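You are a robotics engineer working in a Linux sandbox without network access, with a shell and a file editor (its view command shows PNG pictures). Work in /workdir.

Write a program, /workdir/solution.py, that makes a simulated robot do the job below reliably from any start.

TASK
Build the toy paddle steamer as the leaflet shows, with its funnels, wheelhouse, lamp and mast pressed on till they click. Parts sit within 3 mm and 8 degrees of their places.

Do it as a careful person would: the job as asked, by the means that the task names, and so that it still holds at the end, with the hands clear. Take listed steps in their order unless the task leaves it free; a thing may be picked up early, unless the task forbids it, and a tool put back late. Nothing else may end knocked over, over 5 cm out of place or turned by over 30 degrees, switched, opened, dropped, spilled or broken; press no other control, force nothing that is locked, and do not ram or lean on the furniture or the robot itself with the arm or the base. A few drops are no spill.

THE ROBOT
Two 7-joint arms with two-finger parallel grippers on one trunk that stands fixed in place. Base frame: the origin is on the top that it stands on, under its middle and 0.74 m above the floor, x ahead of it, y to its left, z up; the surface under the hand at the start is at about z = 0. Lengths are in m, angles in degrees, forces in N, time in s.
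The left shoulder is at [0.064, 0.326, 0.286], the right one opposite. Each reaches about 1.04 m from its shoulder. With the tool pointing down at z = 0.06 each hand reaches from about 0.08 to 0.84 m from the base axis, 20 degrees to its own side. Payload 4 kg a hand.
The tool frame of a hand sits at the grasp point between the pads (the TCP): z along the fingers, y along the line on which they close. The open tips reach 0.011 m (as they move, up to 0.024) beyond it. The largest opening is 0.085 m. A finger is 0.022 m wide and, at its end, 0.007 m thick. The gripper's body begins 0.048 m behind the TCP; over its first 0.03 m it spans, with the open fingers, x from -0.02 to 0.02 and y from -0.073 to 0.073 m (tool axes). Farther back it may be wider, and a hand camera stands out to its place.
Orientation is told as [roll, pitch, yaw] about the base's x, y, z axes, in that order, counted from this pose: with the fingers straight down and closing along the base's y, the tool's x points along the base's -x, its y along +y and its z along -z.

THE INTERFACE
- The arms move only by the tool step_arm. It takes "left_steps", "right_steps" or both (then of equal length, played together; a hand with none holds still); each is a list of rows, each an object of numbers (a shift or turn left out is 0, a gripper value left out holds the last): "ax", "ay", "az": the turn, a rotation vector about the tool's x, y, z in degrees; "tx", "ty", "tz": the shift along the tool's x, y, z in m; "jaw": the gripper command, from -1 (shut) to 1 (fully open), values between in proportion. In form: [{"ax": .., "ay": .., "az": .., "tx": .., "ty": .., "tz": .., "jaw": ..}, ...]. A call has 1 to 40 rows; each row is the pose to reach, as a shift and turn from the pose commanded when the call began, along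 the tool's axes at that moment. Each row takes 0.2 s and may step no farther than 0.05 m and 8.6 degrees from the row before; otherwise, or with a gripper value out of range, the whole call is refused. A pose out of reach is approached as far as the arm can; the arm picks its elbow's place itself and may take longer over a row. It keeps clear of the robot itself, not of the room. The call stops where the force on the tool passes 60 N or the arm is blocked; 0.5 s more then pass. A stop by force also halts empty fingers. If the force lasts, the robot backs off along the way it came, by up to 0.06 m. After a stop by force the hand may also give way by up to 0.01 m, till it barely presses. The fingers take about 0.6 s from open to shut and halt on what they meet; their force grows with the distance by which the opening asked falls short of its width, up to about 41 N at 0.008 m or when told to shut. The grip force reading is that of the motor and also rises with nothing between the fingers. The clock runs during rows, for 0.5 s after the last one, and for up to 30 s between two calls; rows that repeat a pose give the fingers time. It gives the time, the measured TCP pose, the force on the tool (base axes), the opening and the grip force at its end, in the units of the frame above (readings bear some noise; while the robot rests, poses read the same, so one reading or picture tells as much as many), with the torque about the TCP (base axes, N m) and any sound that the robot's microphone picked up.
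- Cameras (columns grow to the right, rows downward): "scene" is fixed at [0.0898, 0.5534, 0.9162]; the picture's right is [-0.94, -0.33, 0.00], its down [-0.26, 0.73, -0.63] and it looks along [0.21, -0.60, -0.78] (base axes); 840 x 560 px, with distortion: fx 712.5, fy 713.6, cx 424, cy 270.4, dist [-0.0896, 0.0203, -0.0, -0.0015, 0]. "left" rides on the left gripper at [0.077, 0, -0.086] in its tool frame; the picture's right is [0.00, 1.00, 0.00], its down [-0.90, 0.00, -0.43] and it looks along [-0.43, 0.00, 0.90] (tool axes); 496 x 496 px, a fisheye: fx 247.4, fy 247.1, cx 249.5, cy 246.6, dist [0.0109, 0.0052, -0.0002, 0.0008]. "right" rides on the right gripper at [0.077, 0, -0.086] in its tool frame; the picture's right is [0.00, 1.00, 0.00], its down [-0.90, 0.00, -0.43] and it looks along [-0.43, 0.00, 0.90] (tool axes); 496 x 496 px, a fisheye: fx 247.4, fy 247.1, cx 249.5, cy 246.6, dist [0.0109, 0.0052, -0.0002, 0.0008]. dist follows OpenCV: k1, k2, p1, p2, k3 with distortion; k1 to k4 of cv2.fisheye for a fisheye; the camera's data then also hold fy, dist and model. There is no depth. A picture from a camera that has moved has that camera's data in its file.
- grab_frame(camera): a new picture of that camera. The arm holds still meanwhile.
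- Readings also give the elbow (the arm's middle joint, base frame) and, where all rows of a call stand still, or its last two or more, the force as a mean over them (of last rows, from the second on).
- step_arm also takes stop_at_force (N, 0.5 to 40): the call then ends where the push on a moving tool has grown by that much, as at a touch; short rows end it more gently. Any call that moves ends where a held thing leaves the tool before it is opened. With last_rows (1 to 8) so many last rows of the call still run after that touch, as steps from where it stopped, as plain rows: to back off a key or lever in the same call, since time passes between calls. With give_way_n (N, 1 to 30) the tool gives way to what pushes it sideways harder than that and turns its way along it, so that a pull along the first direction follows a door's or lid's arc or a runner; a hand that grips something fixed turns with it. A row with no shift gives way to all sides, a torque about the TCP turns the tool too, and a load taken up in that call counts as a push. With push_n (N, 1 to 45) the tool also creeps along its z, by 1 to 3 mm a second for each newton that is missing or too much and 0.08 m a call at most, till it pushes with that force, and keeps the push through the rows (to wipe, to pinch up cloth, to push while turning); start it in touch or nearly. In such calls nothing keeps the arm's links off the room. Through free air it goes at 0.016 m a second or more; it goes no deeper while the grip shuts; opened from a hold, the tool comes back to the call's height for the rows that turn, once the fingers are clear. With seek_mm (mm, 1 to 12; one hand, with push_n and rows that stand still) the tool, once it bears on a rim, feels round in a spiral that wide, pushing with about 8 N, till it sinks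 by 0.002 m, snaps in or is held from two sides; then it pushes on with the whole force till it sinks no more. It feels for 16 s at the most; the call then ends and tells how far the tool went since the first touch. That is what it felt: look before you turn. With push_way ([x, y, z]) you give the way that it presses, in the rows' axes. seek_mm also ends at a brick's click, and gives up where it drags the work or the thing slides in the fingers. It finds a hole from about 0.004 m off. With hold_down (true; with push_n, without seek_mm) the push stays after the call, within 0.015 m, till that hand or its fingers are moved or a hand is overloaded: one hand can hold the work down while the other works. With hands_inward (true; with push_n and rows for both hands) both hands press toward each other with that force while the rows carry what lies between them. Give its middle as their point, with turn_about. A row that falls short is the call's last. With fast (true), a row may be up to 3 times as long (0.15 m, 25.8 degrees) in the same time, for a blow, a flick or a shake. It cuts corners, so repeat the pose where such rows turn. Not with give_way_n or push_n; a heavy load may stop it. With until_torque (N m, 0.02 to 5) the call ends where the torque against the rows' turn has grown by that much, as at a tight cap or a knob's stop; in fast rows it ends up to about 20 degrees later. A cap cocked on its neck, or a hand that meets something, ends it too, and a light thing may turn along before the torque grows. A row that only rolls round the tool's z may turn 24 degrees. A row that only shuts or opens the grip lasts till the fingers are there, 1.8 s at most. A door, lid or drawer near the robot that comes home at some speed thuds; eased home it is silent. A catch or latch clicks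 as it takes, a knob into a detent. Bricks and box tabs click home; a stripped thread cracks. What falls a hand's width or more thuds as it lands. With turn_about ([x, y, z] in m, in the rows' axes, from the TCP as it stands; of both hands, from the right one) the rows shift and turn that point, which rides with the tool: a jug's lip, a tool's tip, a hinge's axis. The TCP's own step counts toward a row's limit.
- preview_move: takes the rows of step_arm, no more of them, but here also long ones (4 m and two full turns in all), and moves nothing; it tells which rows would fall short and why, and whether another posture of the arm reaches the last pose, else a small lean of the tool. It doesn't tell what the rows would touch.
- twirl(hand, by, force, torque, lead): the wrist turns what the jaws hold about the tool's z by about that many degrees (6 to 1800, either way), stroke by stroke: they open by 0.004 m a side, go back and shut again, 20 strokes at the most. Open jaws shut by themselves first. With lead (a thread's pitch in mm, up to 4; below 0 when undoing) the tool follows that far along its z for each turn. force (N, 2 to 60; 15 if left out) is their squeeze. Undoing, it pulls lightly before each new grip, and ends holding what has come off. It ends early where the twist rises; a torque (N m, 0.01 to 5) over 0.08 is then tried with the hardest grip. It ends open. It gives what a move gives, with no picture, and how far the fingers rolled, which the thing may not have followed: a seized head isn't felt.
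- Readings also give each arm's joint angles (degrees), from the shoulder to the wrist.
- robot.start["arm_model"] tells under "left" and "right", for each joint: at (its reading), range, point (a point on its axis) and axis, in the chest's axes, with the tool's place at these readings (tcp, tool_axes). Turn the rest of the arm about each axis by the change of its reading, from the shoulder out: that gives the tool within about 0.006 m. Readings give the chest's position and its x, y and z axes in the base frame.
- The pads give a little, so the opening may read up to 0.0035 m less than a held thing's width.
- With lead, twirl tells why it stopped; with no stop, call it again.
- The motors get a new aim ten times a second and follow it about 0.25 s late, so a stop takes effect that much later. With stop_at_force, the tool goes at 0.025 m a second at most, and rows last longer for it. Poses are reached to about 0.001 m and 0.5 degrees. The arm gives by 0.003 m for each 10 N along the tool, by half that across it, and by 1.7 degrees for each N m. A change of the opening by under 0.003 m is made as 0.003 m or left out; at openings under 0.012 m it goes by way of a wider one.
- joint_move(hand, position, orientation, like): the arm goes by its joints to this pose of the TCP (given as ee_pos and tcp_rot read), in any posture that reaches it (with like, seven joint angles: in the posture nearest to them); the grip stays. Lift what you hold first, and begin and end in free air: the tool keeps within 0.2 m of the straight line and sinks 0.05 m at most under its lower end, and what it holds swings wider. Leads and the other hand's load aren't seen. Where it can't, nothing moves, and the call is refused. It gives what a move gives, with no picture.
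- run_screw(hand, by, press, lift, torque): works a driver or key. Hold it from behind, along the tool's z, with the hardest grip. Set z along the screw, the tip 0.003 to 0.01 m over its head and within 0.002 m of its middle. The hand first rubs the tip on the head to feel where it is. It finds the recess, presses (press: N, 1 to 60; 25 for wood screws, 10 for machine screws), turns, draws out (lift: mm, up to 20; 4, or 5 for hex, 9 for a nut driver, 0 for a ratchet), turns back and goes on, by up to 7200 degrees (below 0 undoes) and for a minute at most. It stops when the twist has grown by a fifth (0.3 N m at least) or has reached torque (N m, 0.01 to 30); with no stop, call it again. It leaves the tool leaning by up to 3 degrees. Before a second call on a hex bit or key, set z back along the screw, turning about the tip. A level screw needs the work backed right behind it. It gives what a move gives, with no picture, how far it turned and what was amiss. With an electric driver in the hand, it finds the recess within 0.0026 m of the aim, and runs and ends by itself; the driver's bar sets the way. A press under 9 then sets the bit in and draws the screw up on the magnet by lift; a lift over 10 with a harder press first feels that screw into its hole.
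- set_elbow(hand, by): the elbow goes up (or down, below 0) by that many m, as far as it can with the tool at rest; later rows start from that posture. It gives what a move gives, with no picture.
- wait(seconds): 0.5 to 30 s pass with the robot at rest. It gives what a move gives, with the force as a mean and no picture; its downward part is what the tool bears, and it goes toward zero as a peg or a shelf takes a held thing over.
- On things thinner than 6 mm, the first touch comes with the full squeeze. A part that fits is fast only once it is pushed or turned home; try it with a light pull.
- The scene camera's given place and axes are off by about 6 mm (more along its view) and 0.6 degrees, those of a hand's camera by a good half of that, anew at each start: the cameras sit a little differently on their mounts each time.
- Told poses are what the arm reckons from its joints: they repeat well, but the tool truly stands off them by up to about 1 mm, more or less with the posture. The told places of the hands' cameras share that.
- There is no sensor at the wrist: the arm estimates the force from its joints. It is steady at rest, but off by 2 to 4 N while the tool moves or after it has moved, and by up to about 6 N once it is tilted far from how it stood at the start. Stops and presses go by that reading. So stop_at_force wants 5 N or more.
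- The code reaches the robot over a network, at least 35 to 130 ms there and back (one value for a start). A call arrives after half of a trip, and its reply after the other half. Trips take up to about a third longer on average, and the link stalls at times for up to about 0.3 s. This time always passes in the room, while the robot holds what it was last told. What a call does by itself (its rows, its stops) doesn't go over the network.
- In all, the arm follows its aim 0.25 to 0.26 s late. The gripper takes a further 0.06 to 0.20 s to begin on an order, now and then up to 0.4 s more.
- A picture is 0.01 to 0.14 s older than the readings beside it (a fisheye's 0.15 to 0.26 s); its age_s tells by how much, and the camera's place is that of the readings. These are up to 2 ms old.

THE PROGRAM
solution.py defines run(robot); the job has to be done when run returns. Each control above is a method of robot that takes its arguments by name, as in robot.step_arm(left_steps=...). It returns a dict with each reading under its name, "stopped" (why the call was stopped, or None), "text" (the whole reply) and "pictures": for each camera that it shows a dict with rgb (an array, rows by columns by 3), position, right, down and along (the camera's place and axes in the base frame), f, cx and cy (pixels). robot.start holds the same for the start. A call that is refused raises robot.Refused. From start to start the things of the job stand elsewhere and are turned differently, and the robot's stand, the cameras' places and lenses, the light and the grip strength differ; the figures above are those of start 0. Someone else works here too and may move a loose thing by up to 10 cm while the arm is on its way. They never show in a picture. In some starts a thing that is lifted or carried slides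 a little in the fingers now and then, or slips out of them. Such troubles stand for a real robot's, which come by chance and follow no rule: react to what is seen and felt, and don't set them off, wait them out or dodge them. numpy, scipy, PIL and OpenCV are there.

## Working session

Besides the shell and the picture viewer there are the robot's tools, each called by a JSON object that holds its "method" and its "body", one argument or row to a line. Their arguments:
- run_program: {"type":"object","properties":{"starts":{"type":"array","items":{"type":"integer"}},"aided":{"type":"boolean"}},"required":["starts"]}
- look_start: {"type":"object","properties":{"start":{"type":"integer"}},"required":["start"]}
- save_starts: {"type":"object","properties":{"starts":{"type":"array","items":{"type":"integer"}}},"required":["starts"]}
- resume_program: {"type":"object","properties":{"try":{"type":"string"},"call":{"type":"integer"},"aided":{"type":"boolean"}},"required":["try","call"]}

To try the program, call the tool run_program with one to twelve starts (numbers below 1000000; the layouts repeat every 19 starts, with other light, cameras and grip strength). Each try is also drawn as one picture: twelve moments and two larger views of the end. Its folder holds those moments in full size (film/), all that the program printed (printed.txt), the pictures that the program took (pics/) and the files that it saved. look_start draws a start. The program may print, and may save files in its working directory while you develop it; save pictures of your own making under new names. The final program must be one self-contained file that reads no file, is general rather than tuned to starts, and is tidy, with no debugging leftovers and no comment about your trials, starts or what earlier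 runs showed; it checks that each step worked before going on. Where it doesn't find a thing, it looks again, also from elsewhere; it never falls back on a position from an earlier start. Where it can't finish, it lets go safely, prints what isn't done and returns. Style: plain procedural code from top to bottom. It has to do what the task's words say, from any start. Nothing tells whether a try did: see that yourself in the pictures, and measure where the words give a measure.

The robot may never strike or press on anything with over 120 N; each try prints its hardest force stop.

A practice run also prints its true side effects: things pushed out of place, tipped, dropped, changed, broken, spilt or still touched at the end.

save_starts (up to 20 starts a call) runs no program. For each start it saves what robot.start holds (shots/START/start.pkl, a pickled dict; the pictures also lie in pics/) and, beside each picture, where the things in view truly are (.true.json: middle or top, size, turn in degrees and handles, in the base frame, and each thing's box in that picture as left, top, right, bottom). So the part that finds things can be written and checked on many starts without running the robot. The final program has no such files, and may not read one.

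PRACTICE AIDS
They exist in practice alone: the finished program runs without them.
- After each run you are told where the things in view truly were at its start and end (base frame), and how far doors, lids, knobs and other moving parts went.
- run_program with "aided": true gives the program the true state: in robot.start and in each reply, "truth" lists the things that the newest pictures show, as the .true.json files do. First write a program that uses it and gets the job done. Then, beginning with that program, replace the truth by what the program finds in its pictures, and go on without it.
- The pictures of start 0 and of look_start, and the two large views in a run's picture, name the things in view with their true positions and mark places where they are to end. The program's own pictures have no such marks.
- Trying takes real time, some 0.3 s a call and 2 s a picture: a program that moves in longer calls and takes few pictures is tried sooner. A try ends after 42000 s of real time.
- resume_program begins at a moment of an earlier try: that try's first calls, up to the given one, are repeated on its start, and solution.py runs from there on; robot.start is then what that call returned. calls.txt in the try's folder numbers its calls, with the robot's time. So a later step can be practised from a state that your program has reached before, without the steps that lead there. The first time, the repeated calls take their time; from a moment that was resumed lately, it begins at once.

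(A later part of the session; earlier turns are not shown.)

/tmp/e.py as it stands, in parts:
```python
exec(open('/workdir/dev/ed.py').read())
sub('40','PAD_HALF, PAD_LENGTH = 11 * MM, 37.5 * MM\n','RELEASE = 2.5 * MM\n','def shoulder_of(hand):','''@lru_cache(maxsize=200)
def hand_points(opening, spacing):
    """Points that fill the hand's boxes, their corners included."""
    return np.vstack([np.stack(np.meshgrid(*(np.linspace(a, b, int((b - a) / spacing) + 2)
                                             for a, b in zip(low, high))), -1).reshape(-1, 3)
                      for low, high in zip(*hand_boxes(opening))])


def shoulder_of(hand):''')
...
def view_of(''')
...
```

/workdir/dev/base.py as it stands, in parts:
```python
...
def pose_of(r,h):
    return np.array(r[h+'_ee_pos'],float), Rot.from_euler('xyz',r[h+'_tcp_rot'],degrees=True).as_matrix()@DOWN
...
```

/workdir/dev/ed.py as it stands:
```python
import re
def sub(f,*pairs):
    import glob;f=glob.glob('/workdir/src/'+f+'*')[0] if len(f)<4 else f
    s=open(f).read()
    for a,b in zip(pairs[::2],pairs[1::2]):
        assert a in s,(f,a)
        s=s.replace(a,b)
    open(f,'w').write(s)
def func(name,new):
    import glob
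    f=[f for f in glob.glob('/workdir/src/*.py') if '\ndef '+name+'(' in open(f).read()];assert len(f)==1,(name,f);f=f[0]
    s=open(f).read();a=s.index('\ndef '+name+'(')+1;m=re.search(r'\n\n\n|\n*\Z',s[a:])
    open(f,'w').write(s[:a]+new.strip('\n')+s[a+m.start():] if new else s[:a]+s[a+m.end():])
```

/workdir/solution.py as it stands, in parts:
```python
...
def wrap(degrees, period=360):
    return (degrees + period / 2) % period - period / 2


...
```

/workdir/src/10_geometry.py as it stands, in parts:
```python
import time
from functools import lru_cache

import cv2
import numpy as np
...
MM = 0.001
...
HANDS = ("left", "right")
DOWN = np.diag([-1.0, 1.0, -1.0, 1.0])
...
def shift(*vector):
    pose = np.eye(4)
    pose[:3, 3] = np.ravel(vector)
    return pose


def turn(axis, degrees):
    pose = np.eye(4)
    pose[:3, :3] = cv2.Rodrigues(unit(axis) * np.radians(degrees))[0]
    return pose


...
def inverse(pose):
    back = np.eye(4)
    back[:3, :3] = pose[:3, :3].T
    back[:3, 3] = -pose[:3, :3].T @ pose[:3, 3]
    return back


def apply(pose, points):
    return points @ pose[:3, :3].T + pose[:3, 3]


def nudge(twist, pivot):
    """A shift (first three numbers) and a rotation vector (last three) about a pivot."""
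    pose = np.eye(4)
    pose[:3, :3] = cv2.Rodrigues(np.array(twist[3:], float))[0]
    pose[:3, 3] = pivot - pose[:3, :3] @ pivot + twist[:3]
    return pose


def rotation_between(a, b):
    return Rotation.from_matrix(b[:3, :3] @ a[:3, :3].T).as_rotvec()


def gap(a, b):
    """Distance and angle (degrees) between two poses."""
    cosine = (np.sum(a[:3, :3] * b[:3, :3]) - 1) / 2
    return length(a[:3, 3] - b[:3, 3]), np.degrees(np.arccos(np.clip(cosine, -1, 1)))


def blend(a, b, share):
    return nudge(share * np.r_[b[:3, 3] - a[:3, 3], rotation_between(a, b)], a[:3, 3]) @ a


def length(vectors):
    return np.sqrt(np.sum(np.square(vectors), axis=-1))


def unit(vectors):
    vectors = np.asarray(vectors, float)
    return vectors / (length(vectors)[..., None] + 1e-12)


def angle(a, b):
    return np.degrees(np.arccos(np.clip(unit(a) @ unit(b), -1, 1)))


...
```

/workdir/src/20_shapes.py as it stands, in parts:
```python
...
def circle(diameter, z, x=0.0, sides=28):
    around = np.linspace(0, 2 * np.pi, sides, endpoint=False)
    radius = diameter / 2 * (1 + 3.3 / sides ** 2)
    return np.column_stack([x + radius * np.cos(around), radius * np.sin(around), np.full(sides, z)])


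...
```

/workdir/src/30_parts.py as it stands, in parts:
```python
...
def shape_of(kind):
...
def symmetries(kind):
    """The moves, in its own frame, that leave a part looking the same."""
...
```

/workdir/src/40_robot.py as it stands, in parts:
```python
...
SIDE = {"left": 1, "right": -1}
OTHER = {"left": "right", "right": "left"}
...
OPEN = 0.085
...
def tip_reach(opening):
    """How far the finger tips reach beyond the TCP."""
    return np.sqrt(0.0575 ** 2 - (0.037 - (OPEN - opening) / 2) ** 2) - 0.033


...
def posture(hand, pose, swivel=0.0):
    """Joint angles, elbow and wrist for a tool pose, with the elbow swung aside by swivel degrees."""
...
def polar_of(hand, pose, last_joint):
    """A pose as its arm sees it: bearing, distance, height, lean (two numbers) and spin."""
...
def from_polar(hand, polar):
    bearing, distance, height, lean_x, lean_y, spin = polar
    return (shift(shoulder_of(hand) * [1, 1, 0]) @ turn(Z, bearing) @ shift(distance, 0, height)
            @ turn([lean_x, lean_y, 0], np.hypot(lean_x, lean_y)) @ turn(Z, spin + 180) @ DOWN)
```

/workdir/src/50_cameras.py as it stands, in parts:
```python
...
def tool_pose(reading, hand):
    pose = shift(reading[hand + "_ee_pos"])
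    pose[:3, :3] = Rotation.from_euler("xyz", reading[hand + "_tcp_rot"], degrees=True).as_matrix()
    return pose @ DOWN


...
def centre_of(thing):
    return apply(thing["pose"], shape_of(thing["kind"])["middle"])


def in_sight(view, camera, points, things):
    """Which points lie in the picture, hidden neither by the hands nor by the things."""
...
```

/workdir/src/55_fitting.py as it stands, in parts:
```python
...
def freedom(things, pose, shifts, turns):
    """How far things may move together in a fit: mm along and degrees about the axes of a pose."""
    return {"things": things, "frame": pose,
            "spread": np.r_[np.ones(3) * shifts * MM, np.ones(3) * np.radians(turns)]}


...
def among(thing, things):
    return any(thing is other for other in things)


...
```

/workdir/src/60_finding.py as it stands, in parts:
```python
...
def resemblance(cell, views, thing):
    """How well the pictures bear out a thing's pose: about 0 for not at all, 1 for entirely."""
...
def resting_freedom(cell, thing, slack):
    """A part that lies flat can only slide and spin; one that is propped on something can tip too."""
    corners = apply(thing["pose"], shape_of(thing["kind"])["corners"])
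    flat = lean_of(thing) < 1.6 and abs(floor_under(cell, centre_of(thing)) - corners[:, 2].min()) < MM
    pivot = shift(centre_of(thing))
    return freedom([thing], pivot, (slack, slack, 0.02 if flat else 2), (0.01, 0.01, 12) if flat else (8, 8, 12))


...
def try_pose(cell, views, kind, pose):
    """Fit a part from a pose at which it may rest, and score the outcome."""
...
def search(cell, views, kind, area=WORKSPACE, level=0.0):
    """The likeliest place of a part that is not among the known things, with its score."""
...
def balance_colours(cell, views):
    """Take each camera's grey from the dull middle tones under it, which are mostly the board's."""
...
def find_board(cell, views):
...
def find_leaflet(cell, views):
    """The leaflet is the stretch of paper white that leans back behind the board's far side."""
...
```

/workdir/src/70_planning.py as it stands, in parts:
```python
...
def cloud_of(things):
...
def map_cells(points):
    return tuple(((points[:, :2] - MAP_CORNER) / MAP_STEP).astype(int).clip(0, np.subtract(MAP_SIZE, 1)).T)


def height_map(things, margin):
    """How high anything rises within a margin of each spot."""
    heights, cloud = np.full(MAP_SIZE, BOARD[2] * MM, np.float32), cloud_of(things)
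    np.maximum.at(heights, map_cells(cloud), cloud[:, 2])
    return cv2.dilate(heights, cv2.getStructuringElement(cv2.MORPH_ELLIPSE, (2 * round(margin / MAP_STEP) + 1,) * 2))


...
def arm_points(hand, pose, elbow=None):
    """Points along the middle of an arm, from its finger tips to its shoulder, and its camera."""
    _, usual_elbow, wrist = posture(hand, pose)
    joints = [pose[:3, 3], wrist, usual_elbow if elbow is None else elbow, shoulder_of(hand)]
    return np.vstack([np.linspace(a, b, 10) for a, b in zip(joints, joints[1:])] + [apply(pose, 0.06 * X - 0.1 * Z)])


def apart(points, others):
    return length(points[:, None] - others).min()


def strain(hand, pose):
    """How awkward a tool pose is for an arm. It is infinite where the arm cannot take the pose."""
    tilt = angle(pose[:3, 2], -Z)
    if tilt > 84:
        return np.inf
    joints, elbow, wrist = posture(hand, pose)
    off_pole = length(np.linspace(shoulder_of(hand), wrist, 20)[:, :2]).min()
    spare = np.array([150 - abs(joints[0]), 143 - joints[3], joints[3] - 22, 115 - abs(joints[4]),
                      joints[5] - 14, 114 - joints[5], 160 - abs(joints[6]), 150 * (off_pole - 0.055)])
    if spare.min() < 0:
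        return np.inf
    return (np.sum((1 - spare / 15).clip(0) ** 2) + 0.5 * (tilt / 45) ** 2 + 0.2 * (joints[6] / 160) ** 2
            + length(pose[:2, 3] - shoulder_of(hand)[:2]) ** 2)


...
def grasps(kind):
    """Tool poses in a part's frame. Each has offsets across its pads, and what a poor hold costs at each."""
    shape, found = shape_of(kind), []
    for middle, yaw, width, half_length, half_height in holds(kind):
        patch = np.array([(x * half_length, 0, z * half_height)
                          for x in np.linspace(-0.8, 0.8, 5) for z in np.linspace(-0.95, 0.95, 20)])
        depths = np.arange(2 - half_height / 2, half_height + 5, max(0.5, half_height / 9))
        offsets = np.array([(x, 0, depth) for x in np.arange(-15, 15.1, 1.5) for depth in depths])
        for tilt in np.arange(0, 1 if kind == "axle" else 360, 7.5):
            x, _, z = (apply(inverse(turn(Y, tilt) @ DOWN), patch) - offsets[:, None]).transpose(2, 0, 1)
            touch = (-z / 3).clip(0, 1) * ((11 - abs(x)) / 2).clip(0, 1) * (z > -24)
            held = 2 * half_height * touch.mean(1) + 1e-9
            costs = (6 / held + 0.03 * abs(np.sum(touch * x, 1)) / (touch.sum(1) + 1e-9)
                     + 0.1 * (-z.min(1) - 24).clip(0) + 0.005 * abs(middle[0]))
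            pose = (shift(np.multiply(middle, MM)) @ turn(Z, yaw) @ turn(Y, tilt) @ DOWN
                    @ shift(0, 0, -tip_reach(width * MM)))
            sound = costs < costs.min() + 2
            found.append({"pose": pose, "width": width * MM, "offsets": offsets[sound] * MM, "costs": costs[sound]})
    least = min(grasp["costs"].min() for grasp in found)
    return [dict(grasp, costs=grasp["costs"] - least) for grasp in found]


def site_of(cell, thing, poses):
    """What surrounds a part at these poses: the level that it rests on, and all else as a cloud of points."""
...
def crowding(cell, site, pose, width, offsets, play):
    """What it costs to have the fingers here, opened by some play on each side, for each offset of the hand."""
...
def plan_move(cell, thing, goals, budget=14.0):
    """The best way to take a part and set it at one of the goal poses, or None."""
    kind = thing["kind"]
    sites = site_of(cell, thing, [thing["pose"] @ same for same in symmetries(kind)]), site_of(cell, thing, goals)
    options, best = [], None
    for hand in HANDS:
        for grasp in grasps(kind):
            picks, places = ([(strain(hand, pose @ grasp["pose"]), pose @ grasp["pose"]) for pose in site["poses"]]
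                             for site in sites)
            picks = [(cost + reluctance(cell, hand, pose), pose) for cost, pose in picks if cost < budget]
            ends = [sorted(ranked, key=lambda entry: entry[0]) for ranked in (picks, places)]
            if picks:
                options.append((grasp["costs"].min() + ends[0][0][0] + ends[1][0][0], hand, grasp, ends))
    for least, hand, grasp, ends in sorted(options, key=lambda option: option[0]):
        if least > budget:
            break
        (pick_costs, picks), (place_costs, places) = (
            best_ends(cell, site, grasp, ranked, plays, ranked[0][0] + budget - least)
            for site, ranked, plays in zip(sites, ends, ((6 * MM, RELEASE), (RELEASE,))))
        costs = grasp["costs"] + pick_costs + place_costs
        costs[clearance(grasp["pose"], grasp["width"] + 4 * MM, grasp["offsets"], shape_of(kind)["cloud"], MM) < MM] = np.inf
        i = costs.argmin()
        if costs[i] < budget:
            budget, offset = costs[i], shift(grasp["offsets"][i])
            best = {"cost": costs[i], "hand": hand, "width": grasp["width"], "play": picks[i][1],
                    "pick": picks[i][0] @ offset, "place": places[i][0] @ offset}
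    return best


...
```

```bash
cd /workdir; python /tmp/e.py; cat > src/80_moving.py <<'E'
# ---------------------------------------------------------------- moving and looking

def tool_at(hand, x, y, z, yaw, tilt=0):
    """A tool pose given for the left hand, and mirrored for the right one."""
    return shift(x, y * SIDE[hand], z) @ turn(Z, yaw * SIDE[hand]) @ turn(Y, -tilt) @ DOWN


def width_of(cell, hand):
    return cell["reading"][hand + "_gripper_width"]


def held_by(cell, hand):
    return [thing for thing in cell["things"] if thing.get("hand") == hand]


def note(cell, reading):
    """Keep the robot's reply. What a hand holds has moved along with it."""
    for hand in HANDS:
        for thing in held_by(cell, hand):
            thing["pose"] = tool_pose(reading, hand) @ inverse(pose_of(cell, hand)) @ thing["pose"]
    cell["reading"] = reading
    cell["clicked"] |= "click" in str(reading.get("sound", ""))


def move(cell, hand, corners, step=45 * MM, opening=None, **options):
    """Take the tool through poses along straight lines. True if it got to the last one unhindered."""
    poses = []
    for a, b in zip([pose_of(cell, hand)] + corners, corners):
        count = int(np.max(np.divide(gap(a, b), (step, 8)))) + 1
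        poses += [blend(a, b, (i + 1) / count) for i in range(count)]
    jaw = {} if opening is None else {"jaw": float(np.clip(2 * opening / OPEN - 1, -1, 1))}
    while poses:
        back = inverse(pose_of(cell, hand))
        steps, aim, poses = [back @ pose for pose in poses[:40]], poses[:40][-1], poses[40:]
        rows = [dict(zip(("tx", "ty", "tz", "ax", "ay", "az"),
                         np.r_[pose[:3, 3], np.degrees(rotation_between(np.eye(4), pose))].tolist()), **jaw)
                for pose in steps]
        note(cell, cell["robot"].step_arm(**{hand + "_steps": rows}, **options))
        distance, turned = gap(pose_of(cell, hand), aim)
        if cell["reading"]["stopped"] or distance > 3 * MM or turned > 2:
            return False
        poses = poses and [aim] + poses
    return True


def set_fingers(cell, hand, opening):
    move(cell, hand, [pose_of(cell, hand)], opening=opening)


def rise(cell, hand, height, **options):
    return move(cell, hand, [shift(height * Z) @ pose_of(cell, hand)], **options)


def route(cell, hand, goal):
    """Poses that swing a hand round its shoulder to a goal, as low as the things in its way allow."""
    here, held = pose_of(cell, hand), held_by(cell, hand)
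    start = polar_of(hand, here, cell["reading"][hand + "_joint angles"][6])
    end = polar_of(hand, goal, posture(hand, goal)[0][6])
    count = int(max(gap(here, goal)[0] / 0.03, (length(end[3:] - start[3:]) + abs(end[0] - start[0]) / 2) / 7)) + 2
    poses = [from_polar(hand, polar) for polar in np.linspace(start, end, count)]
    body = np.vstack([hand_points(round(width_of(cell, hand), 3), 12 * MM), apply(inverse(here), cloud_of(held))])
    heights = height_map([thing for thing in cell["things"]
                          if not among(thing, held) and thing["kind"] not in ("arm base", "trunk")], 16 * MM)
    needed = []
    for pose in poses:
        points = apply(pose, body)
        needed.append(pose[2, 3] + max(0, np.max(heights[map_cells(points)] + 12 * MM - points[:, 2])))
    needed = np.max([needed, needed[1:] + [0], [0] + needed[:-1]], 0)
    arch = np.minimum(np.maximum.accumulate(needed), np.maximum.accumulate(needed[::-1])[::-1])
    return [shift((height - pose[2, 3]) * Z) @ pose for height, pose in zip(arch, poses)]


def arm_of(cell, hand):
    return arm_points(hand, pose_of(cell, hand), np.array(cell["reading"][hand + "_elbow"]))


def straighten(cell, hand, pose):
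    """Go by the joints to a pose in free air, in the plain elbow-up posture."""
    orientation = Rotation.from_matrix((pose @ DOWN)[:3, :3]).as_euler("xyz", degrees=True)
    try:
        note(cell, cell["robot"].joint_move(hand=hand, position=pose[:3, 3].tolist(), orientation=orientation.tolist(),
                                            like=posture(hand, pose)[0].tolist()))
    except cell["robot"].Refused:
        return False
    return True


def raise_elbow(cell, hand):
    """The elbow drifts aside as the arm moves. Bring it back over the line from shoulder to wrist."""
    way = posture(hand, pose_of(cell, hand))[1] - cell["reading"][hand + "_elbow"]
    if way[2] > 15 * MM:
        note(cell, cell["robot"].set_elbow(hand=hand, by=float(way[2])))


def park(cell, hand):
    return move(cell, hand, route(cell, hand, tool_at(hand, 0.38, 0.47, 0.24, 60)))


def travel(cell, hand, goal, opening=None):
    """Take a hand over everything to a goal, with the other arm out of its way. True if it arrived."""
    raise_elbow(cell, hand)
    poses = route(cell, hand, goal)
    if min(apart(arm_points(hand, pose), arm_of(cell, OTHER[hand])) for pose in poses + [goal]) < 0.15:
        park(cell, OTHER[hand])
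    return move(cell, hand, poses + [poses[-1], goal], opening=opening)


def look(cell, hand):
    time.sleep(0.45)
    picture = cell["robot"].grab_frame(camera=hand)["pictures"][hand]
    return view_of(picture, hand, cell["reading"])


def vantage_points(cell, hand, points):
    """Poses from which a free hand can look at some points, each with how good its view is."""
    middle, other_arm = points.mean(0), arm_of(cell, OTHER[hand])
    heights, body = height_map(cell["things"], 20 * MM), hand_points(OPEN, 20 * MM)
    poses = [pose_of(cell, hand)]
    for bearing, distance, slope, tilt, roll in product(range(0, 360, 30), (0.17, 0.23, 0.3), (30, 50), (30, 55),
                                                        range(0, 360, 90)):
        poses.append(shift(middle) @ turn(Z, bearing) @ shift(turn(Y, slope)[:3, 0] * -distance) @ turn(Y, -tilt)
                     @ DOWN @ turn(Z, roll) @ shift(-cell["lenses"][hand][1][:3, 3]))
    found = []
    for pose in poses:
        awkward = strain(hand, pose)
        if awkward > 2.2 or apart(arm_points(hand, pose), other_arm) < 0.155:
            continue
        filled = apply(pose, body)
        if np.min(filled[:, 2] - heights[map_cells(filled)]) > 25 * MM:
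            view, mount = cell["lenses"][hand]
            hands = {hand: (pose, OPEN), OTHER[hand]: (pose_of(cell, OTHER[hand]), width_of(cell, OTHER[hand]))}
            seen = in_sight(dict(view, hands=hands), pose @ mount, points, cell["things"]).mean()
            worth = seen / max(length((pose @ mount)[:3, 3] - middle), 0.17) * (1 - 0.1 * awkward)
            found.append((worth * (1.25 if pose is poses[0] else 1), pose))
    return found


def look_across(cell, hand, points, eyes):
    """Look at points with a free hand, from another side than they were seen from by these eyes."""
    middle, lens = points.mean(0), cell["lenses"][hand][1][:3, 3]

    def merit(vantage):
        sight = unit(apply(vantage[1], lens) - middle)
        return vantage[0] * min([length(np.cross(sight, unit(eye - middle))) for eye in eyes] + [0.8])

    vantages = vantage_points(cell, hand, points)
    if vantages:
        pose = max(vantages, key=merit)[1]
        if gap(pose, pose_of(cell, hand))[0] > MM or width_of(cell, hand) < OPEN - 5 * MM:
            move(cell, hand, route(cell, hand, pose) + [pose], opening=OPEN)
    return look(cell, hand)


E
cat > src/90_building.py <<'E'
# ---------------------------------------------------------------- keeping track of the parts

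SURVEY = ((0.54, 0.34, 0.26, 30, 0), (0.36, 0.3, 0.22, 30, 0), (0.25, 0.22, 0.2, 0, -15))
OVER_BOARD = ((0.33, 0.05, 0.19, 0, 0), (0.32, 0.08, 0.19, 90, 10), (0.33, 0.05, 0.19, 180, 0))
SMALL_PARTS = ("upper deck", "axle", "funnel", "funnel", "lifeboat", "orange ring", "wheelhouse", "white ring", "roof",
               "lamp", "flag", "barrel", "funnel top", "funnel top", "mast")


def convincing(thing):
    return thing["score"] > (0.4 if thing.get("kind") in ("axle", "mast", "main deck", "saloon", "hull") else 0.55)


def survey(cell):
    """Look over the table, calibrate the cameras on the three big parts, and find everything else."""
    views = []
    for hand in HANDS:
        first = tool_at(hand, *SURVEY[0])
        if abs(posture(hand, first)[0] - cell["reading"][hand + "_joint angles"]).max() > 45:
            straighten(cell, hand, first)
    for hand in HANDS:
        for stop in SURVEY + OVER_BOARD:
            travel(cell, hand, tool_at(hand, *stop), OPEN)
            views.append(look(cell, hand))
        cell["lenses"][hand] = views[-1], inverse(pose_of(cell, hand)) @ views[-1]["told"]
    central = views[3:6] + views[9:]
    balance_colours(cell, views[1:6] + views[7:])
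    cell["board"] = find_board(cell, views)
    big = [search(cell, central, "hull")]
    cell["slack"] = 0.45
    fit(cell, views, [resting_freedom(cell, big[0], 5)], (16, 12, 8, 5, 3, 2), calibrate=True)
    cell["things"] += big
    for kind in ("main deck", "saloon"):
        big.append(search(cell, central, kind))
        cell["things"].append(big[-1])
    fit(cell, views, [resting_freedom(cell, thing, 5) for thing in big], calibrate=True)
    cell["board"] = find_board(cell, views)
    for view in views:
        view["maps"].clear()
    cell["things"].append(find_leaflet(cell, views))
    for kind in SMALL_PARTS:
        thing = search(cell, views, kind)
        if convincing(thing):
            cell["things"].append(thing)
    big[0]["built"] = True


def without(cell, thing):
    return dict(cell, things=[other for other in cell["things"] if other is not thing])


def around(point, radius):
    return np.array([point[:2] - radius, point[:2] + radius])


def nearest_twin(kind, pose, like):
    """Of the poses in which a part looks as it does in this one, that which is turned least from another."""
    pose = min((pose @ same for same in symmetries(kind)), key=lambda twin: gap(twin, like)[1])
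    if kind in ROUND + ("axle",):
        axis = Y if kind == "axle" else Z
        pose = pose @ turn(axis, np.degrees(rotation_between(pose, like) @ pose[:3, :3] @ axis))
    return pose


def look_closely(cell, thing, view):
    """Correct a loose part's pose from a close picture. False if the part is not there or anywhere near."""
    kind, rest, radius = thing["kind"], without(cell, thing), shape_of(thing["kind"])["radius"]
    found = try_pose(rest, [view], kind, thing["pose"])
    if convincing(found):
        views = [view] + thing["views"][:3]
        found = try_pose(rest, views, kind, found["pose"])
        other = search(rest, views, kind, around(centre_of(thing), radius + 20 * MM))
        found = other if other["score"] > found["score"] else found
        fit(rest, [view], [freedom([found], shift(centre_of(found)), (2, 2, 0), (0, 0, 2))], (3, 2))
    else:
        found = search(rest, [view], kind, around(centre_of(thing), radius + 0.13))
    if convincing(found):
        thing.update(found)
    return convincing(found)


# ---------------------------------------------------------------- taking a part

def holding(cell, thing):
    return "hand" in thing and abs(width_of(cell, thing["hand"]) + MM - thing["width"]) < 4 * MM


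def take(cell, thing, goals):
    """Pick a part up in a way that suits one of the goal poses. True if it is in a hand."""
    plan = plan_move(cell, thing, goals)
    for _ in range(4):
        if not plan:
            return False
        hand, opening = plan["hand"], plan["width"] + 2 * plan["play"]
        height = cloud_of([thing])[:, 2].max() - plan["pick"][2, 3] + 45 * MM
        if not travel(cell, hand, shift(height * Z) @ plan["pick"], opening):
            cell["failures"].append((hand, plan["pick"]))
        elif not look_closely(cell, thing, look(cell, hand)):
            return False
        before, plan = plan, plan_move(cell, thing, goals)
        if plan and plan["hand"] == hand and np.all(np.less(gap(plan["pick"], before["pick"]), (10 * MM, 20))):
            break
    else:
        return False
    move(cell, hand, [shift((height - 10 * MM) * Z) @ plan["pick"]] * 2, opening=plan["width"] + 2 * plan["play"])
    if move(cell, hand, [plan["pick"]], 5 * MM, stop_at_force=8):
        set_fingers(cell, hand, plan["width"] - 10 * MM)
        thing.update(hand=hand, width=plan["width"])
        if holding(cell, thing) and rise(cell, hand, 25 * MM, step=10 * MM) and holding(cell, thing):
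            return True
        del thing["hand"]
    cell["failures"].append((hand, plan["pick"]))
    set_fingers(cell, hand, opening)
    rise(cell, hand, height)
    return False


# ---------------------------------------------------------------- putting a part on the boat

# The leaflet's steps: the part, the step whose part carries it (0 is the hull), its place on that part (x and z),
# how far it goes down over its peg (all in mm), and whether it clicks.
STACK = HULL_TOP + DECK + SALOON + UPPER
STEPS = (("hull", None, 0, 0, 0, False),
         ("axle", 0, 0, 33.5, 10, False),
         ("main deck", 0, 0, HULL_TOP, 60, False),
         ("saloon", 0, 0, HULL_TOP + DECK, 50, False),
         ("upper deck", 0, 0, STACK - UPPER, 24, False),
         ("funnel", 0, -POST, STACK, 16, True),
         ("funnel", 0, POST, STACK, 16, True),
         ("funnel top", 5, 0, 36, 9, False),
         ("funnel top", 6, 0, 36, 9, False),
         ("wheelhouse", 4, 56, UPPER, 7, True),
         ("roof", 9, 0, 26, 18, False),
         ("lifeboat", 4, -56, UPPER, 9, False),
         ("lamp", 9, 0, 35, 9, True),
         ("orange ring", 2, -92, DECK, 22, False),
         ("white ring", 2, -92, DECK + 9, 13, False),
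         ("barrel", 2, 98, DECK, 10, False),
         ("mast", 2, 131, DECK, 12, True),
         ("flag", 16, 0, 58, 24, False))


def place_of(cell, step):
    _, carrier, x, z, _, _ = STEPS[step]
    pose = cell["boat"][carrier]["pose"] @ shift(x * MM, 0, z * MM)
    if STEPS[carrier][0] in ROUND:
        pose[:3, :3] = cell["boat"][0]["pose"][:3, :3]
    return pose


def goals_of(cell, step):
    return [place_of(cell, step) @ same for same in symmetries(STEPS[step][0])]


def boat_freedoms(cell):
    """The whole boat may have slid on the board, and each part has a little play on its peg."""
    boat = cell["boat"]
    for step, thing in enumerate(boat[2:], 2):
        thing["pose"][:3, 3] = place_of(cell, step)[:3, 3]
    return [freedom(boat, boat[0]["pose"], (3, 3, 0), (0, 0, 1.5))] + [
        freedom([thing], thing["pose"], (0.3, 0.3, 0), (0, 0, 0.7)) for thing in boat[1:]]


def line_up(cell, thing, step):
    """Hold a part just over its peg, measure both in the same pictures, and give the tool pose that seats it."""
    hand, kind, depth = thing["hand"], thing["kind"], STEPS[step][4] * MM
    site = site_of(cell, thing, goals_of(cell, step))
    grip = inverse(thing["pose"]) @ pose_of(cell, hand)
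    seated = min((goal @ grip for goal in site["poses"]), key=lambda pose: strain(hand, pose)
                 + crowding(cell, site, pose, thing["width"], np.zeros((1, 3)), RELEASE).clip(0, 20)[0])
    if not travel(cell, hand, shift((depth + 8 * MM) * Z) @ seated):
        return None
    for _ in range(3):
        views = [look(cell, hand)]
        shape = shape_of(kind)
        points = np.vstack([apply(thing["pose"], shape["skin"][::len(shape["skin"]) // 40]),
                            apply(place_of(cell, step), circle(20, depth / MM, sides=12) * MM)])
        views.append(look_across(cell, OTHER[hand], points, [views[0]["told"][:3, 3]]))
        pads = pose_of(cell, hand) @ shift(0, 0, tip_reach(thing["width"]) - 5 * MM)
        fit(cell, views, boat_freedoms(cell) + [freedom([thing], pads, (3, 1, 3), (1, 4, 3))], (8, 5, 3, 2, 2))
        goal = nearest_twin(kind, place_of(cell, step), thing["pose"])
        seated = goal @ inverse(thing["pose"]) @ pose_of(cell, hand)
        off, turned = gap(shift((depth + 8 * MM) * Z) @ goal, thing["pose"])
        if off < 4 * MM and turned < 3:
            break
        move(cell, hand, [shift((depth + 8 * MM) * Z) @ seated])
    return seated


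def fit_part(cell, thing, step):
    hand, (_, _, _, _, depth, clicks) = thing["hand"], STEPS[step]
    seated = line_up(cell, thing, step)
    if seated is None:
        return False
    cell["clicked"] = False
    move(cell, hand, [shift((depth + 2) * MM * Z) @ seated])
    move(cell, hand, [shift((depth - 4) * MM * Z) @ seated], 1.5 * MM, stop_at_force=7)
    move(cell, hand, [shift(3 * MM * Z) @ seated, shift(MM * Z) @ seated, shift(-MM * Z) @ seated], 4 * MM, stop_at_force=7)
    if clicks:
        move(cell, hand, [pose_of(cell, hand)] * 6, push_n=30, push_way=(-pose_of(cell, hand)[2, :3]).tolist())
    del thing["hand"]
    set_fingers(cell, hand, thing["width"] + 2 * RELEASE)
    rise(cell, hand, 50 * MM, step=15 * MM)
    thing["pose"] = nearest_twin(thing["kind"], place_of(cell, step), thing["pose"])
    views = [look(cell, h) for h in HANDS]
    fit(cell, views, boat_freedoms(cell) + [freedom([thing], thing["pose"], 2, (1, 1, 3))])
    thing["score"] = resemblance(cell, views, thing)
    return True


def settle_in(cell, thing, step):
    place = nearest_twin(thing["kind"], place_of(cell, step), thing["pose"])
    thing["pose"] = nudge(np.r_[(thing["pose"] - place)[:2, 3], 0, rotation_between(place, thing["pose"]) * Z],
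                          place[:3, 3]) @ place
    thing["built"] = True
    cell["boat"].append(thing)


def new_cell(robot):
    fixtures = [{"kind": "arm base", "pose": shift(shoulder_of(hand) * [1, 1, 0]), "halo": 8 * MM} for hand in HANDS]
    return {"robot": robot, "reading": robot.start, "board": None, "boat": [], "failures": [], "clicked": False,
            "things": fixtures + [{"kind": "trunk", "pose": np.eye(4), "halo": 8 * MM}],
            "greys": {}, "lenses": {}, "mounts": {hand: np.eye(4) for hand in HANDS}, "slack": 4}


def do_step(cell, step):
    kind = STEPS[step][0]
    loose = [thing for thing in cell["things"] if thing["kind"] == kind and "built" not in thing]
    thing = min(loose, key=lambda thing: gap(thing["pose"], place_of(cell, step))[0])
    if (take(cell, thing, goals_of(cell, step)) or take(cell, thing, goals_of(cell, step))) and fit_part(cell, thing, step):
        settle_in(cell, thing, step)
        return True


def run(robot):
    cell = new_cell(robot)
    survey(cell)
    cell["boat"] = cell["boat"] or [the(cell, "hull")]
    for step in range(len(cell["boat"]), len(STEPS)):
        if not do_step(cell, step):
            print("Not done", step)
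            return
E
python - <<'E'
exec(open('/workdir/dev/ed.py').read())
sub('10','from functools import lru_cache\n','from functools import lru_cache\nfrom itertools import product\n')
E
cat > dev/plan0.py <<'E'
exec(open('/workdir/dev/lib.py').read())
for s in map(int,sys.argv[1:]):
    cell=pickle.load(open(f'data/cell{s}.pkl','rb'));cell.update(reading=pickle.load(open(f'shots/{s}/start.pkl','rb')),failures=[]);cell['boat']=[the(cell,'hull')];line=f'{s}: ';t0=time.time()
    for step in range(1,18):
        k=STEPS[step][0];t=min([t for t in cell['things'] if t['kind']==k and 'built' not in t],key=lambda t:gap(t['pose'],place_of(cell,step))[0])
        t1=time.time();p=plan_move(cell,t,goals_of(cell,step))
        if p and len(sys.argv)==2:
            tip=lambda P:apply(P,hand_points(p['width'],1.0))[:,2].min()*1e3
            print(k,round(p['cost'],2),p['hand'],p['play'],'tilts',round(angle(p['pick'][:3,2],-Z)),round(angle(p['place'][:3,2],-Z)),'camup',np.round([p['pick'][2,0],p['place'][2,0]],1),'tip',round(tip(p['pick'])-cloud_of([t])[:,2].min()*1e3,1),round(tip(p['place'])-place_of(cell,step)[2,3]*1e3,1),apply(inverse(t['pose'])@p['pick'],tip_reach(p['width'])*Z)*1e3,posture(p['hand'],p['pick'])[0][3:].round(),posture(p['hand'],p['place'])[0][3:].round(),round(time.time()-t1,1))
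        line+=f"{k[:4]} "+(f"{p['hand'][0]}{p['cost']:.1f} " if p else 'NONE ')
        t['pose']=place_of(cell,step);t['built']=True;cell['boat'].append(t)
    print(line,round(time.time()-t0))
E
OMP_NUM_THREADS=1 python dev/plan0.py 0
```

```text
axle 1.54 left 0.006 tilts 15 0 camup [-0.3 -0. ] tip 36.6 11.8 [ -3.06 -52.5   11.43] [126.  18.  37.  32.] [97.  0. 44. 46.] 1.6
main deck 1.9 right 0.006 tilts 0 0 camup [-0.  0.] tip 2.7 2.7 [56.   -0.    2.72] [100.   0.  37.  56.] [114.  -0.  34.  48.] 6.0
saloon 1.27 left 0.006 tilts 0 0 camup [ 0. -0.] tip 5.9 5.9 [-40.     0.     5.94] [108.  -0.  32.  26.] [98.  0. 45. 38.] 3.0
upper deck 2.21 left 0.006 tilts 0 0 camup [-0.  0.] tip 2.0 2.0 [-0.  0.  2.] [ 44.   0.  69. -10.] [ 103.    0.   45. -139.] 0.9
funnel 2.44 left 0.006 tilts 23 67 camup [ 0.4 -0.9] tip 2.8 -29.2 [-5.07  0.   22.4 ] [ 118.   41.   35. -138.] [120. -75.  70. -10.] 2.4
funnel 2.71 left 0.006 tilts 37 53 camup [ 0.6 -0.8] tip 2.7 4.6 [-2.62  0.   19.77] [ 35. -33.  88. 123.] [69. 35. 94. 35.] 5.0
funnel top 1.61 left 0.006 tilts 0 0 camup [ 0. -0.] tip 3.0 3.0 [ 0. -0.  3.] [114.   0.  27. -81.] [103.   0.  51.  -2.] 5.2
funnel top 1.49 left 0.006 tilts 0 0 camup [ 0. -0.] tip 3.0 3.0 [ 0. -0.  3.] [114.   0.  27. -83.] [96.  0. 54. 10.] 4.3
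wheelhouse 2.7 right 0.006 tilts 45 45 camup [ 0.7 -0.7] tip 3.2 3.3 [-4.01  0.   11.11] [  86.   77.   40. -125.] [134. -83.  45. -20.] 0.4
roof 1.81 right 0.006 tilts 0 0 camup [-0.  0.] tip 2.2 2.2 [ 0.   -0.    2.25] [59.  0. 61. -5.] [110.  -0.  46.  33.] 6.6
lifeboat 1.36 left 0.006 tilts 0 0 camup [ 0. -0.] tip 3.4 3.4 [-0.    0.    3.42] [91. -0. 43. 61.] [110.   0.  43.  47.] 2.0
lamp 3.58 right 0.006 tilts 15 75 camup [ 0.3 -1. ] tip 1.7 -55.0 [-3.51  0.   13.62] [ 68.  18.  54. -89.] [119. -67.  78.  -8.] 5.9
orange ring 2.04 right 0.006 tilts 0 0 camup [-0.  0.] tip 1.7 1.7 [ 1.5  -0.    1.75] [ 98.  -0.  39. -61.] [90. -0. 48. 35.] 12.4
white ring 2.0 left 0.006 tilts 0 0 camup [ 0. -0.] tip 1.7 1.7 [0.78 2.9  1.75] [73. -0. 53. 41.] [116.   0.  36.  51.] 9.5
barrel 1.03 right 0.006 tilts 7 8 camup [-0.1 -0.1] tip 3.9 3.9 [-0.6   0.16  5.29] [121.  -1.  32.  -4.] [ 123.  -14.   28. -110.] 5.6
mast 0.84 right 0.006 tilts 0 0 camup [-0.  0.] tip 34.3 34.3 [ 0.    0.   34.28] [114.   0.  33.   3.] [120.  -0.  38.  -3.] 0.8
flag 1.46 right 0.006 tilts 23 23 camup [-0.4 -0.4] tip 4.0 4.0 [-2.25 -0.73  8.21] [130. -30.  34. -19.] [121. -32.  46. -60.] 0.6
0: axle l1.5 main r1.9 salo l1.3 uppe l2.2 funn l2.4 funn l2.7 funn l1.6 funn l1.5 whee r2.7 roof r1.8 life l1.4 lamp r3.6 oran r2.0 whit l2.0 barr r1.0 mast r0.8 flag r1.5  72
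```

```bash
cd /workdir; python - <<'E'
exec(open('/workdir/dev/ed.py').read())
sub('70','0.1 * (-z.min(1) - 24).clip(0) + 0.005 * abs(middle[0]))','0.05 * (-z.min(1) - 16).clip(0) + 0.015 * abs(middle[0]))','+ length(pose[:2, 3] - shoulder_of(hand)[:2]) ** 2)','+ 4 * length(pose[:2, 3] - shoulder_of(hand)[:2]) ** 3)','budget, offset = costs[i], shift','budget, offset = 0.85 * costs[i] - 0.05, shift')
E
cat > dev/wrap.py <<'E'


# ======== development wrapper
import pickle,base64,io,sys,traceback
np.set_printoptions(precision=1,suppress=True,linewidth=200)
LOG=[]
def say(*a): print(*a,flush=True)
class Spy:
    def __init__(s,r,n=0): s.r=r;s.n=n;s.start=r.start;s.Refused=r.Refused;s.rec={}
    def __getattr__(s,name):
        def f(**k):
            try: out=getattr(s.r,name)(**k)
            except s.Refused as e:
                s.n+=1;s.rec[s.n]=(name,str(e));say('   ',s.n,name,'REFUSED',str(e)[:200]);raise
            s.n+=1;s.rec[s.n]=(name,dict(out,pictures={c:{a:b for a,b in p.items() if a!='rgb'} for c,p in out.get('pictures',{}).items()}))
            if name=='grab_frame': return out
            h=k.get('hand') or ('left' if 'left_steps' in k else 'right');rows=k.get(h+'_steps',[])
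            if name=='preview_move': say('   ',s.n,out['text'][:200]);return out
            P=tool_pose(out,h);fr=[x.name for x in traceback.extract_stack()[:-1] if x.name not in('move','<lambda>','w')][-1]
            extra={a:b for a,b in out.items() if not a.startswith(('left_','right_','chest','text','clock','pictures','truth')) and b is not None}
            say('   ',s.n,f"{out['clock']:.0f}s",h[0],fr,len(rows),P[:3,3]*1e3,'F',np.round(out[h+'_wrist_force']),f"w{out[h+'_gripper_width']*1e3:.1f}",f"el{length(posture(h,P)[1]-out[h+'_elbow'])*1e3:.0f}",*([extra] if extra else []))
            return out
        return f
class Pk(pickle.Pickler):
    def persistent_id(s,o):
        if isinstance(o,Spy): return 'robot'
        if isinstance(o,dict) and 'rgb' in o and 'told' in o: return {k:v for k,v in o.items() if k not in('rgb','maps')}
def dump(o,f):
    with open(f,'wb') as g: Pk(g).dump(o)
def undump(data,robot,pics=None):
    class U(pickle.Unpickler):
        def persistent_load(s,p):
            if p=='robot': return robot
            im=cv2.imread(f"{pics}/{p['call']:03d}_{p['hand']}.png") if pics else None
            return dict(p,maps={},rgb=cv2.GaussianBlur(im[...,::-1].astype(np.float32),(0,0),0.6) if im is not None else None)
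    cell=U(io.BytesIO(data)).load()
    for t in cell['things']:
        if 'views' in t: t['views']=[v for v in t['views'] if v['rgb'] is not None]
    return cell
def after(name,g,before=None):
    if name not in globals(): return
    f=globals()[name]
    def w(*a,**k):
        st=before(*a,**k) if before else time.process_time();out=f(*a,**k);g(st,out,*a,**k);return out
    globals()[name]=w
def rel(a,b): d=inverse(a)@b;return f"{d[:3,3]*1e3} {np.degrees(rotation_between(np.eye(4),d))}"
after('look',lambda st,out,cell,h:out.update(call=cell['robot'].n))
after('plan_move',lambda st,p,cell,t,*a,**k:say('  plan',t['kind'],p and (round(float(p['cost']),2),p['hand'],p['play'],round(angle(p['pick'][:3,2],-Z)),round(angle(p['place'][:3,2],-Z))),f'{time.process_time()-st:.1f}s'))
after('look_closely',lambda st,ok,cell,t,*a,**k:say('  close',cell['robot'].n,ok,round(t['score'],2),centre_of(t)*1e3,'moved',rel(st,nearest_twin(t['kind'],t['pose'],st))),lambda cell,t,*a,**k:t['pose'])
def _fit(st,out,cell,views,fr,*a,**k):
    if len(fr)>1 and cell.get('boat') and fr[0]['things'][0] is cell['boat'][0]:
        t=fr[-1]['things'][0];n=len(cell['boat']);s=''
        if n<len(STEPS) and t['kind']==STEPS[n][0]: s='off '+rel(nearest_twin(t['kind'],place_of(cell,n),t['pose']),t['pose'])
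        say('  fit',[v['call'] for v in views],'hull',rel(st[0],fr[0]['things'][0]['pose']),t['kind'],rel(fr[-1]['frame'],t['pose']@inverse(st[1])@fr[-1]['frame']),[round(float(resemblance(cell,[v],t)),2) for v in views],s)
after('fit',_fit,lambda cell,views,fr,*a,**k:(fr[0]['things'][0]['pose'],fr[-1]['things'][0]['pose']))
def _step(cell,step,*a,**k):
    say('STEP',step,STEPS[step][0],'call',cell['robot'].n)
    if not OFFLINE: dump(cell,f"cell{cell['robot'].n}.pkl");pickle.dump(cell['robot'].rec,open('rec.pkl','wb'))
    if step>=UNTIL: raise SystemExit
after('do_step',lambda *a,**k:None,_step)
_run,_survey=run,survey
def survey(cell):
    if not STATE: return _survey(cell)
    cell.update(undump(base64.b64decode(STATE),cell['robot'],PICS),reading=cell['reading'])
    return True
def run(robot):
    spy=Spy(robot,CALL)
    if not OFFLINE: pickle.dump({k:v for k,v in robot.start.items() if k!='pictures'},open('start.pkl','wb'))
    try: _run(spy)
    except SystemExit: pass
    finally:
        if not OFFLINE: pickle.dump(spy.rec,open('rec.pkl','wb'))
OFFLINE=False;PICS=None
E
cat > dev/mk.py <<'E'
# mk.py [until] [run call] : dev build ; mk.py final : clean build
import sys,glob,base64
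a=sys.argv[1:];s=''.join(open(f).read() for f in sorted(glob.glob('/workdir/src/*.py'))).rstrip()+'\n'
if a!=['final']:
    s+=open('/workdir/dev/wrap.py').read()+f"UNTIL={a[0] if a else 99}\n"
    s+=f"CALL={a[2]};STATE={base64.b64encode(open(f'/workdir/runs/{a[1]}/cell{a[2]}.pkl','rb').read())!r}\n" if len(a)>1 else "CALL=0;STATE=None\n"
compile(s,'s','exec');open('/workdir/solution.py','w').write(s)
E
OMP_NUM_THREADS=1 python dev/plan0.py 0 1; python dev/mk.py
```

```text
0: axle l1.6 main r3.0 salo r1.8 uppe l3.2 funn l2.8 funn r3.0 funn l1.9 funn l1.8 whee r3.5 roof l2.6 life l1.8 lamp r4.3 oran l2.4 whit r2.6 barr r1.1 mast r1.1 flag r1.5  56
1: axle l1.6 main r3.0 salo l2.1 uppe l3.8 funn l2.8 funn r1.2 funn r2.6 funn r2.4 whee l3.9 roof l2.7 life r1.8 lamp l7.8 oran l2.2 whit r2.3 barr r1.5 mast r1.1 flag r1.5  49
```

{"method": "run_program", "body": {
  "starts": [0]
}}

```text
start 0: the program ran to its end; ended at 118 s after 42 calls; force stops 0; side effects: none; picture: runs/009_start0/film.png
truly, at the start (base frame, m): paddle wheel axle middle [0.271, 0.216, 0.037], turned 93.0 degrees; main deck middle [0.455, -0.025, 0.025], turned -90.0 degrees; boat saloon middle [0.25, -0.02, 0.022], turned -90.0 degrees; upper deck middle [0.231, -0.327, 0.018], turned 115.0 degrees; funnel top middle [0.465, 0.363, 0.006], turned 30.0 degrees; funnel top middle [0.383, -0.247, 0.015], turned -78.0 degrees; wheelhouse roof middle [0.219, 0.289, 0.014], turned -124.0 degrees; lifeboat middle [0.269, -0.144, 0.016], turned 53.0 degrees; lifebuoy ring middle [0.284, 0.103, 0.014], turned 102.0 degrees; lifebuoy ring middle [0.328, -0.199, 0.014], turned -55.0 degrees; cargo barrel middle [0.384, -0.379, 0.019], turned 125.0 degrees; boat flag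 middle [0.313, -0.328, 0.019], turned -86.0 degrees; boat funnel middle [0.41, 0.18, 0.021], turned -31.0 degrees; boat funnel middle [0.415, -0.199, 0.021], turned 114.0 degrees; boat wheelhouse middle [0.434, 0.238, 0.024], turned -168.0 degrees; boat lamp middle [0.491, 0.138, 0.017], turned 159.0 degrees
truly, at the end (base frame, m): paddle wheel axle middle [0.273, 0.224, 0.037], turned 94.0 degrees; main deck middle [0.455, -0.025, 0.025], turned -90.0 degrees; boat saloon middle [0.25, -0.02, 0.022], turned -90.0 degrees; upper deck middle [0.231, -0.327, 0.018], turned 115.0 degrees; funnel top middle [0.465, 0.363, 0.006], turned 30.0 degrees; funnel top middle [0.383, -0.247, 0.015], turned -78.0 degrees; wheelhouse roof middle [0.219, 0.289, 0.014], turned -124.0 degrees; lifeboat middle [0.269, -0.144, 0.016], turned 53.0 degrees; lifebuoy ring middle [0.284, 0.103, 0.014], turned 102.0 degrees; lifebuoy ring middle [0.328, -0.199, 0.014], turned -55.0 degrees; cargo barrel middle [0.384, -0.379, 0.019], turned 125.0 degrees; boat flag middle [0.313, -0.328, 0.019], turned -86.0 degrees; boat funnel middle [0.41, 0.18, 0.021], turned -31.0 degrees; boat funnel middle [0.415, -0.199, 0.021], turned 114.0 degrees; boat wheelhouse middle [0.434, 0.238, 0.024], turned -168.0 degrees; boat lamp middle [0.49, 0.137, 0.017], turned -112.0 degrees
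 allow a turn about the tool's z of": [360.0, -110.0]}
    24 53s r travel 16 [319.9 -79.9 190.6] F [-1.  1.  2.] w85.3 el22 {"right joints allow a turn about the tool's z of": [290.0, -200.0]}
    26 57s r travel 17 [329.6 -50.  189.6] F [-2.  0.  1.] w85.3 el12 {"right joints allow a turn about the tool's z of": [200.0, -290.0]}
STEP 1 axle call 27
  plan axle (1.56, 'left', 0.006, 30, 0) 0.5s
    28 95s r park 34 [ 379.6 -469.9  241.7] F [1. 1. 0.] w85.3 el1 {"right joints allow a turn about the tool's z of": [360.0, -30.0]}
    29 101s l travel 22 [219.3 198.8 110.4] F [-1.  1.  3.] w27.6 el7 {"left joints allow a turn about the tool's z of": [230.0, -220.0]}
  close 30 True 0.6 [272.6 215.9  37.1] moved [ 0.7 -0.2 -0. ] [0.  0.  8.5]
  plan axle (1.2, 'left', 0.006, 30, 0) 0.5s
    31 104s l take 3 [222.6 191.1 100. ] F [-1.  0.  3.] w27.6 el11 {"left joints allow a turn about the tool's z of": [240.0, -230.0]}
    32 106s l take 7 [222.7 191.7  68.4] F [-0.  1.  2.] w27.6 el13 {"left joints allow a turn about the tool's z of": [240.0, -230.0]}
    33 107s l set_fingers 1 [222.7 191.9  68.5] F [-0.  1.  3.] w18.1 el14 {"left joints allow a turn about the tool's z of": [240.0, -230.0]}
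    34 108s l set_fingers 1 [222.7 191.9  68.4] F [-0.  1.  2.] w26.7 el14 {"left joints allow a turn about the tool's z of": [240.0, -230.0]}
    35 108s l rise 1 [222.9 190.9 110.3] F [0. 1. 1.] w26.7 el9 {"left joints allow a turn about the tool's z of": [240.0, -230.0]}
  plan axle (1.29, 'left', 0.006, 30, 0) 0.5s
    36 111s l travel 7 [326.8 204.9 109.2] F [-2.  0.  1.] w26.7 el23 {"left joints allow a turn about the tool's z of": [210.0, -300.0]}
  close 37 True 0.57 [272.1 214.3  37.1] moved [-1.6  0.7 -0. ] [-0.  -0.  -2.8]
  plan axle (1.33, 'left', 0.006, 30, 0) 0.3s
    38 113s l take 2 [325.5 199.7 100.4] F [-0.  3.  3.] w26.7 el22 {"left joints allow a turn about the tool's z of": [210.0, -300.0]}
    39 115s l take 7 [326.1 200.6  68.2] F [-2.  1.  4.] w26.7 el25 {"left joints allow a turn about the tool's z of": [210.0, -300.0]}
    40 117s l set_fingers 1 [326.  200.6  68.3] F [-2.  1.  4.] w18.1 el25 {"left joints allow a turn about the tool's z of": [210.0, -300.0]}
    41 118s l set_fingers 1 [325.9 200.6  68.2] F [-2.  1.  4.] w26.7 el24 {"left joints allow a turn about the tool's z of": [210.0, -300.0]}
    42 118s l rise 1 [325.9 201.1 110.5] F [-1.  1.  1.] w26.7 el20 {"left joints allow a turn about the tool's z of": [210.0, -300.0]}
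Not done 1
```

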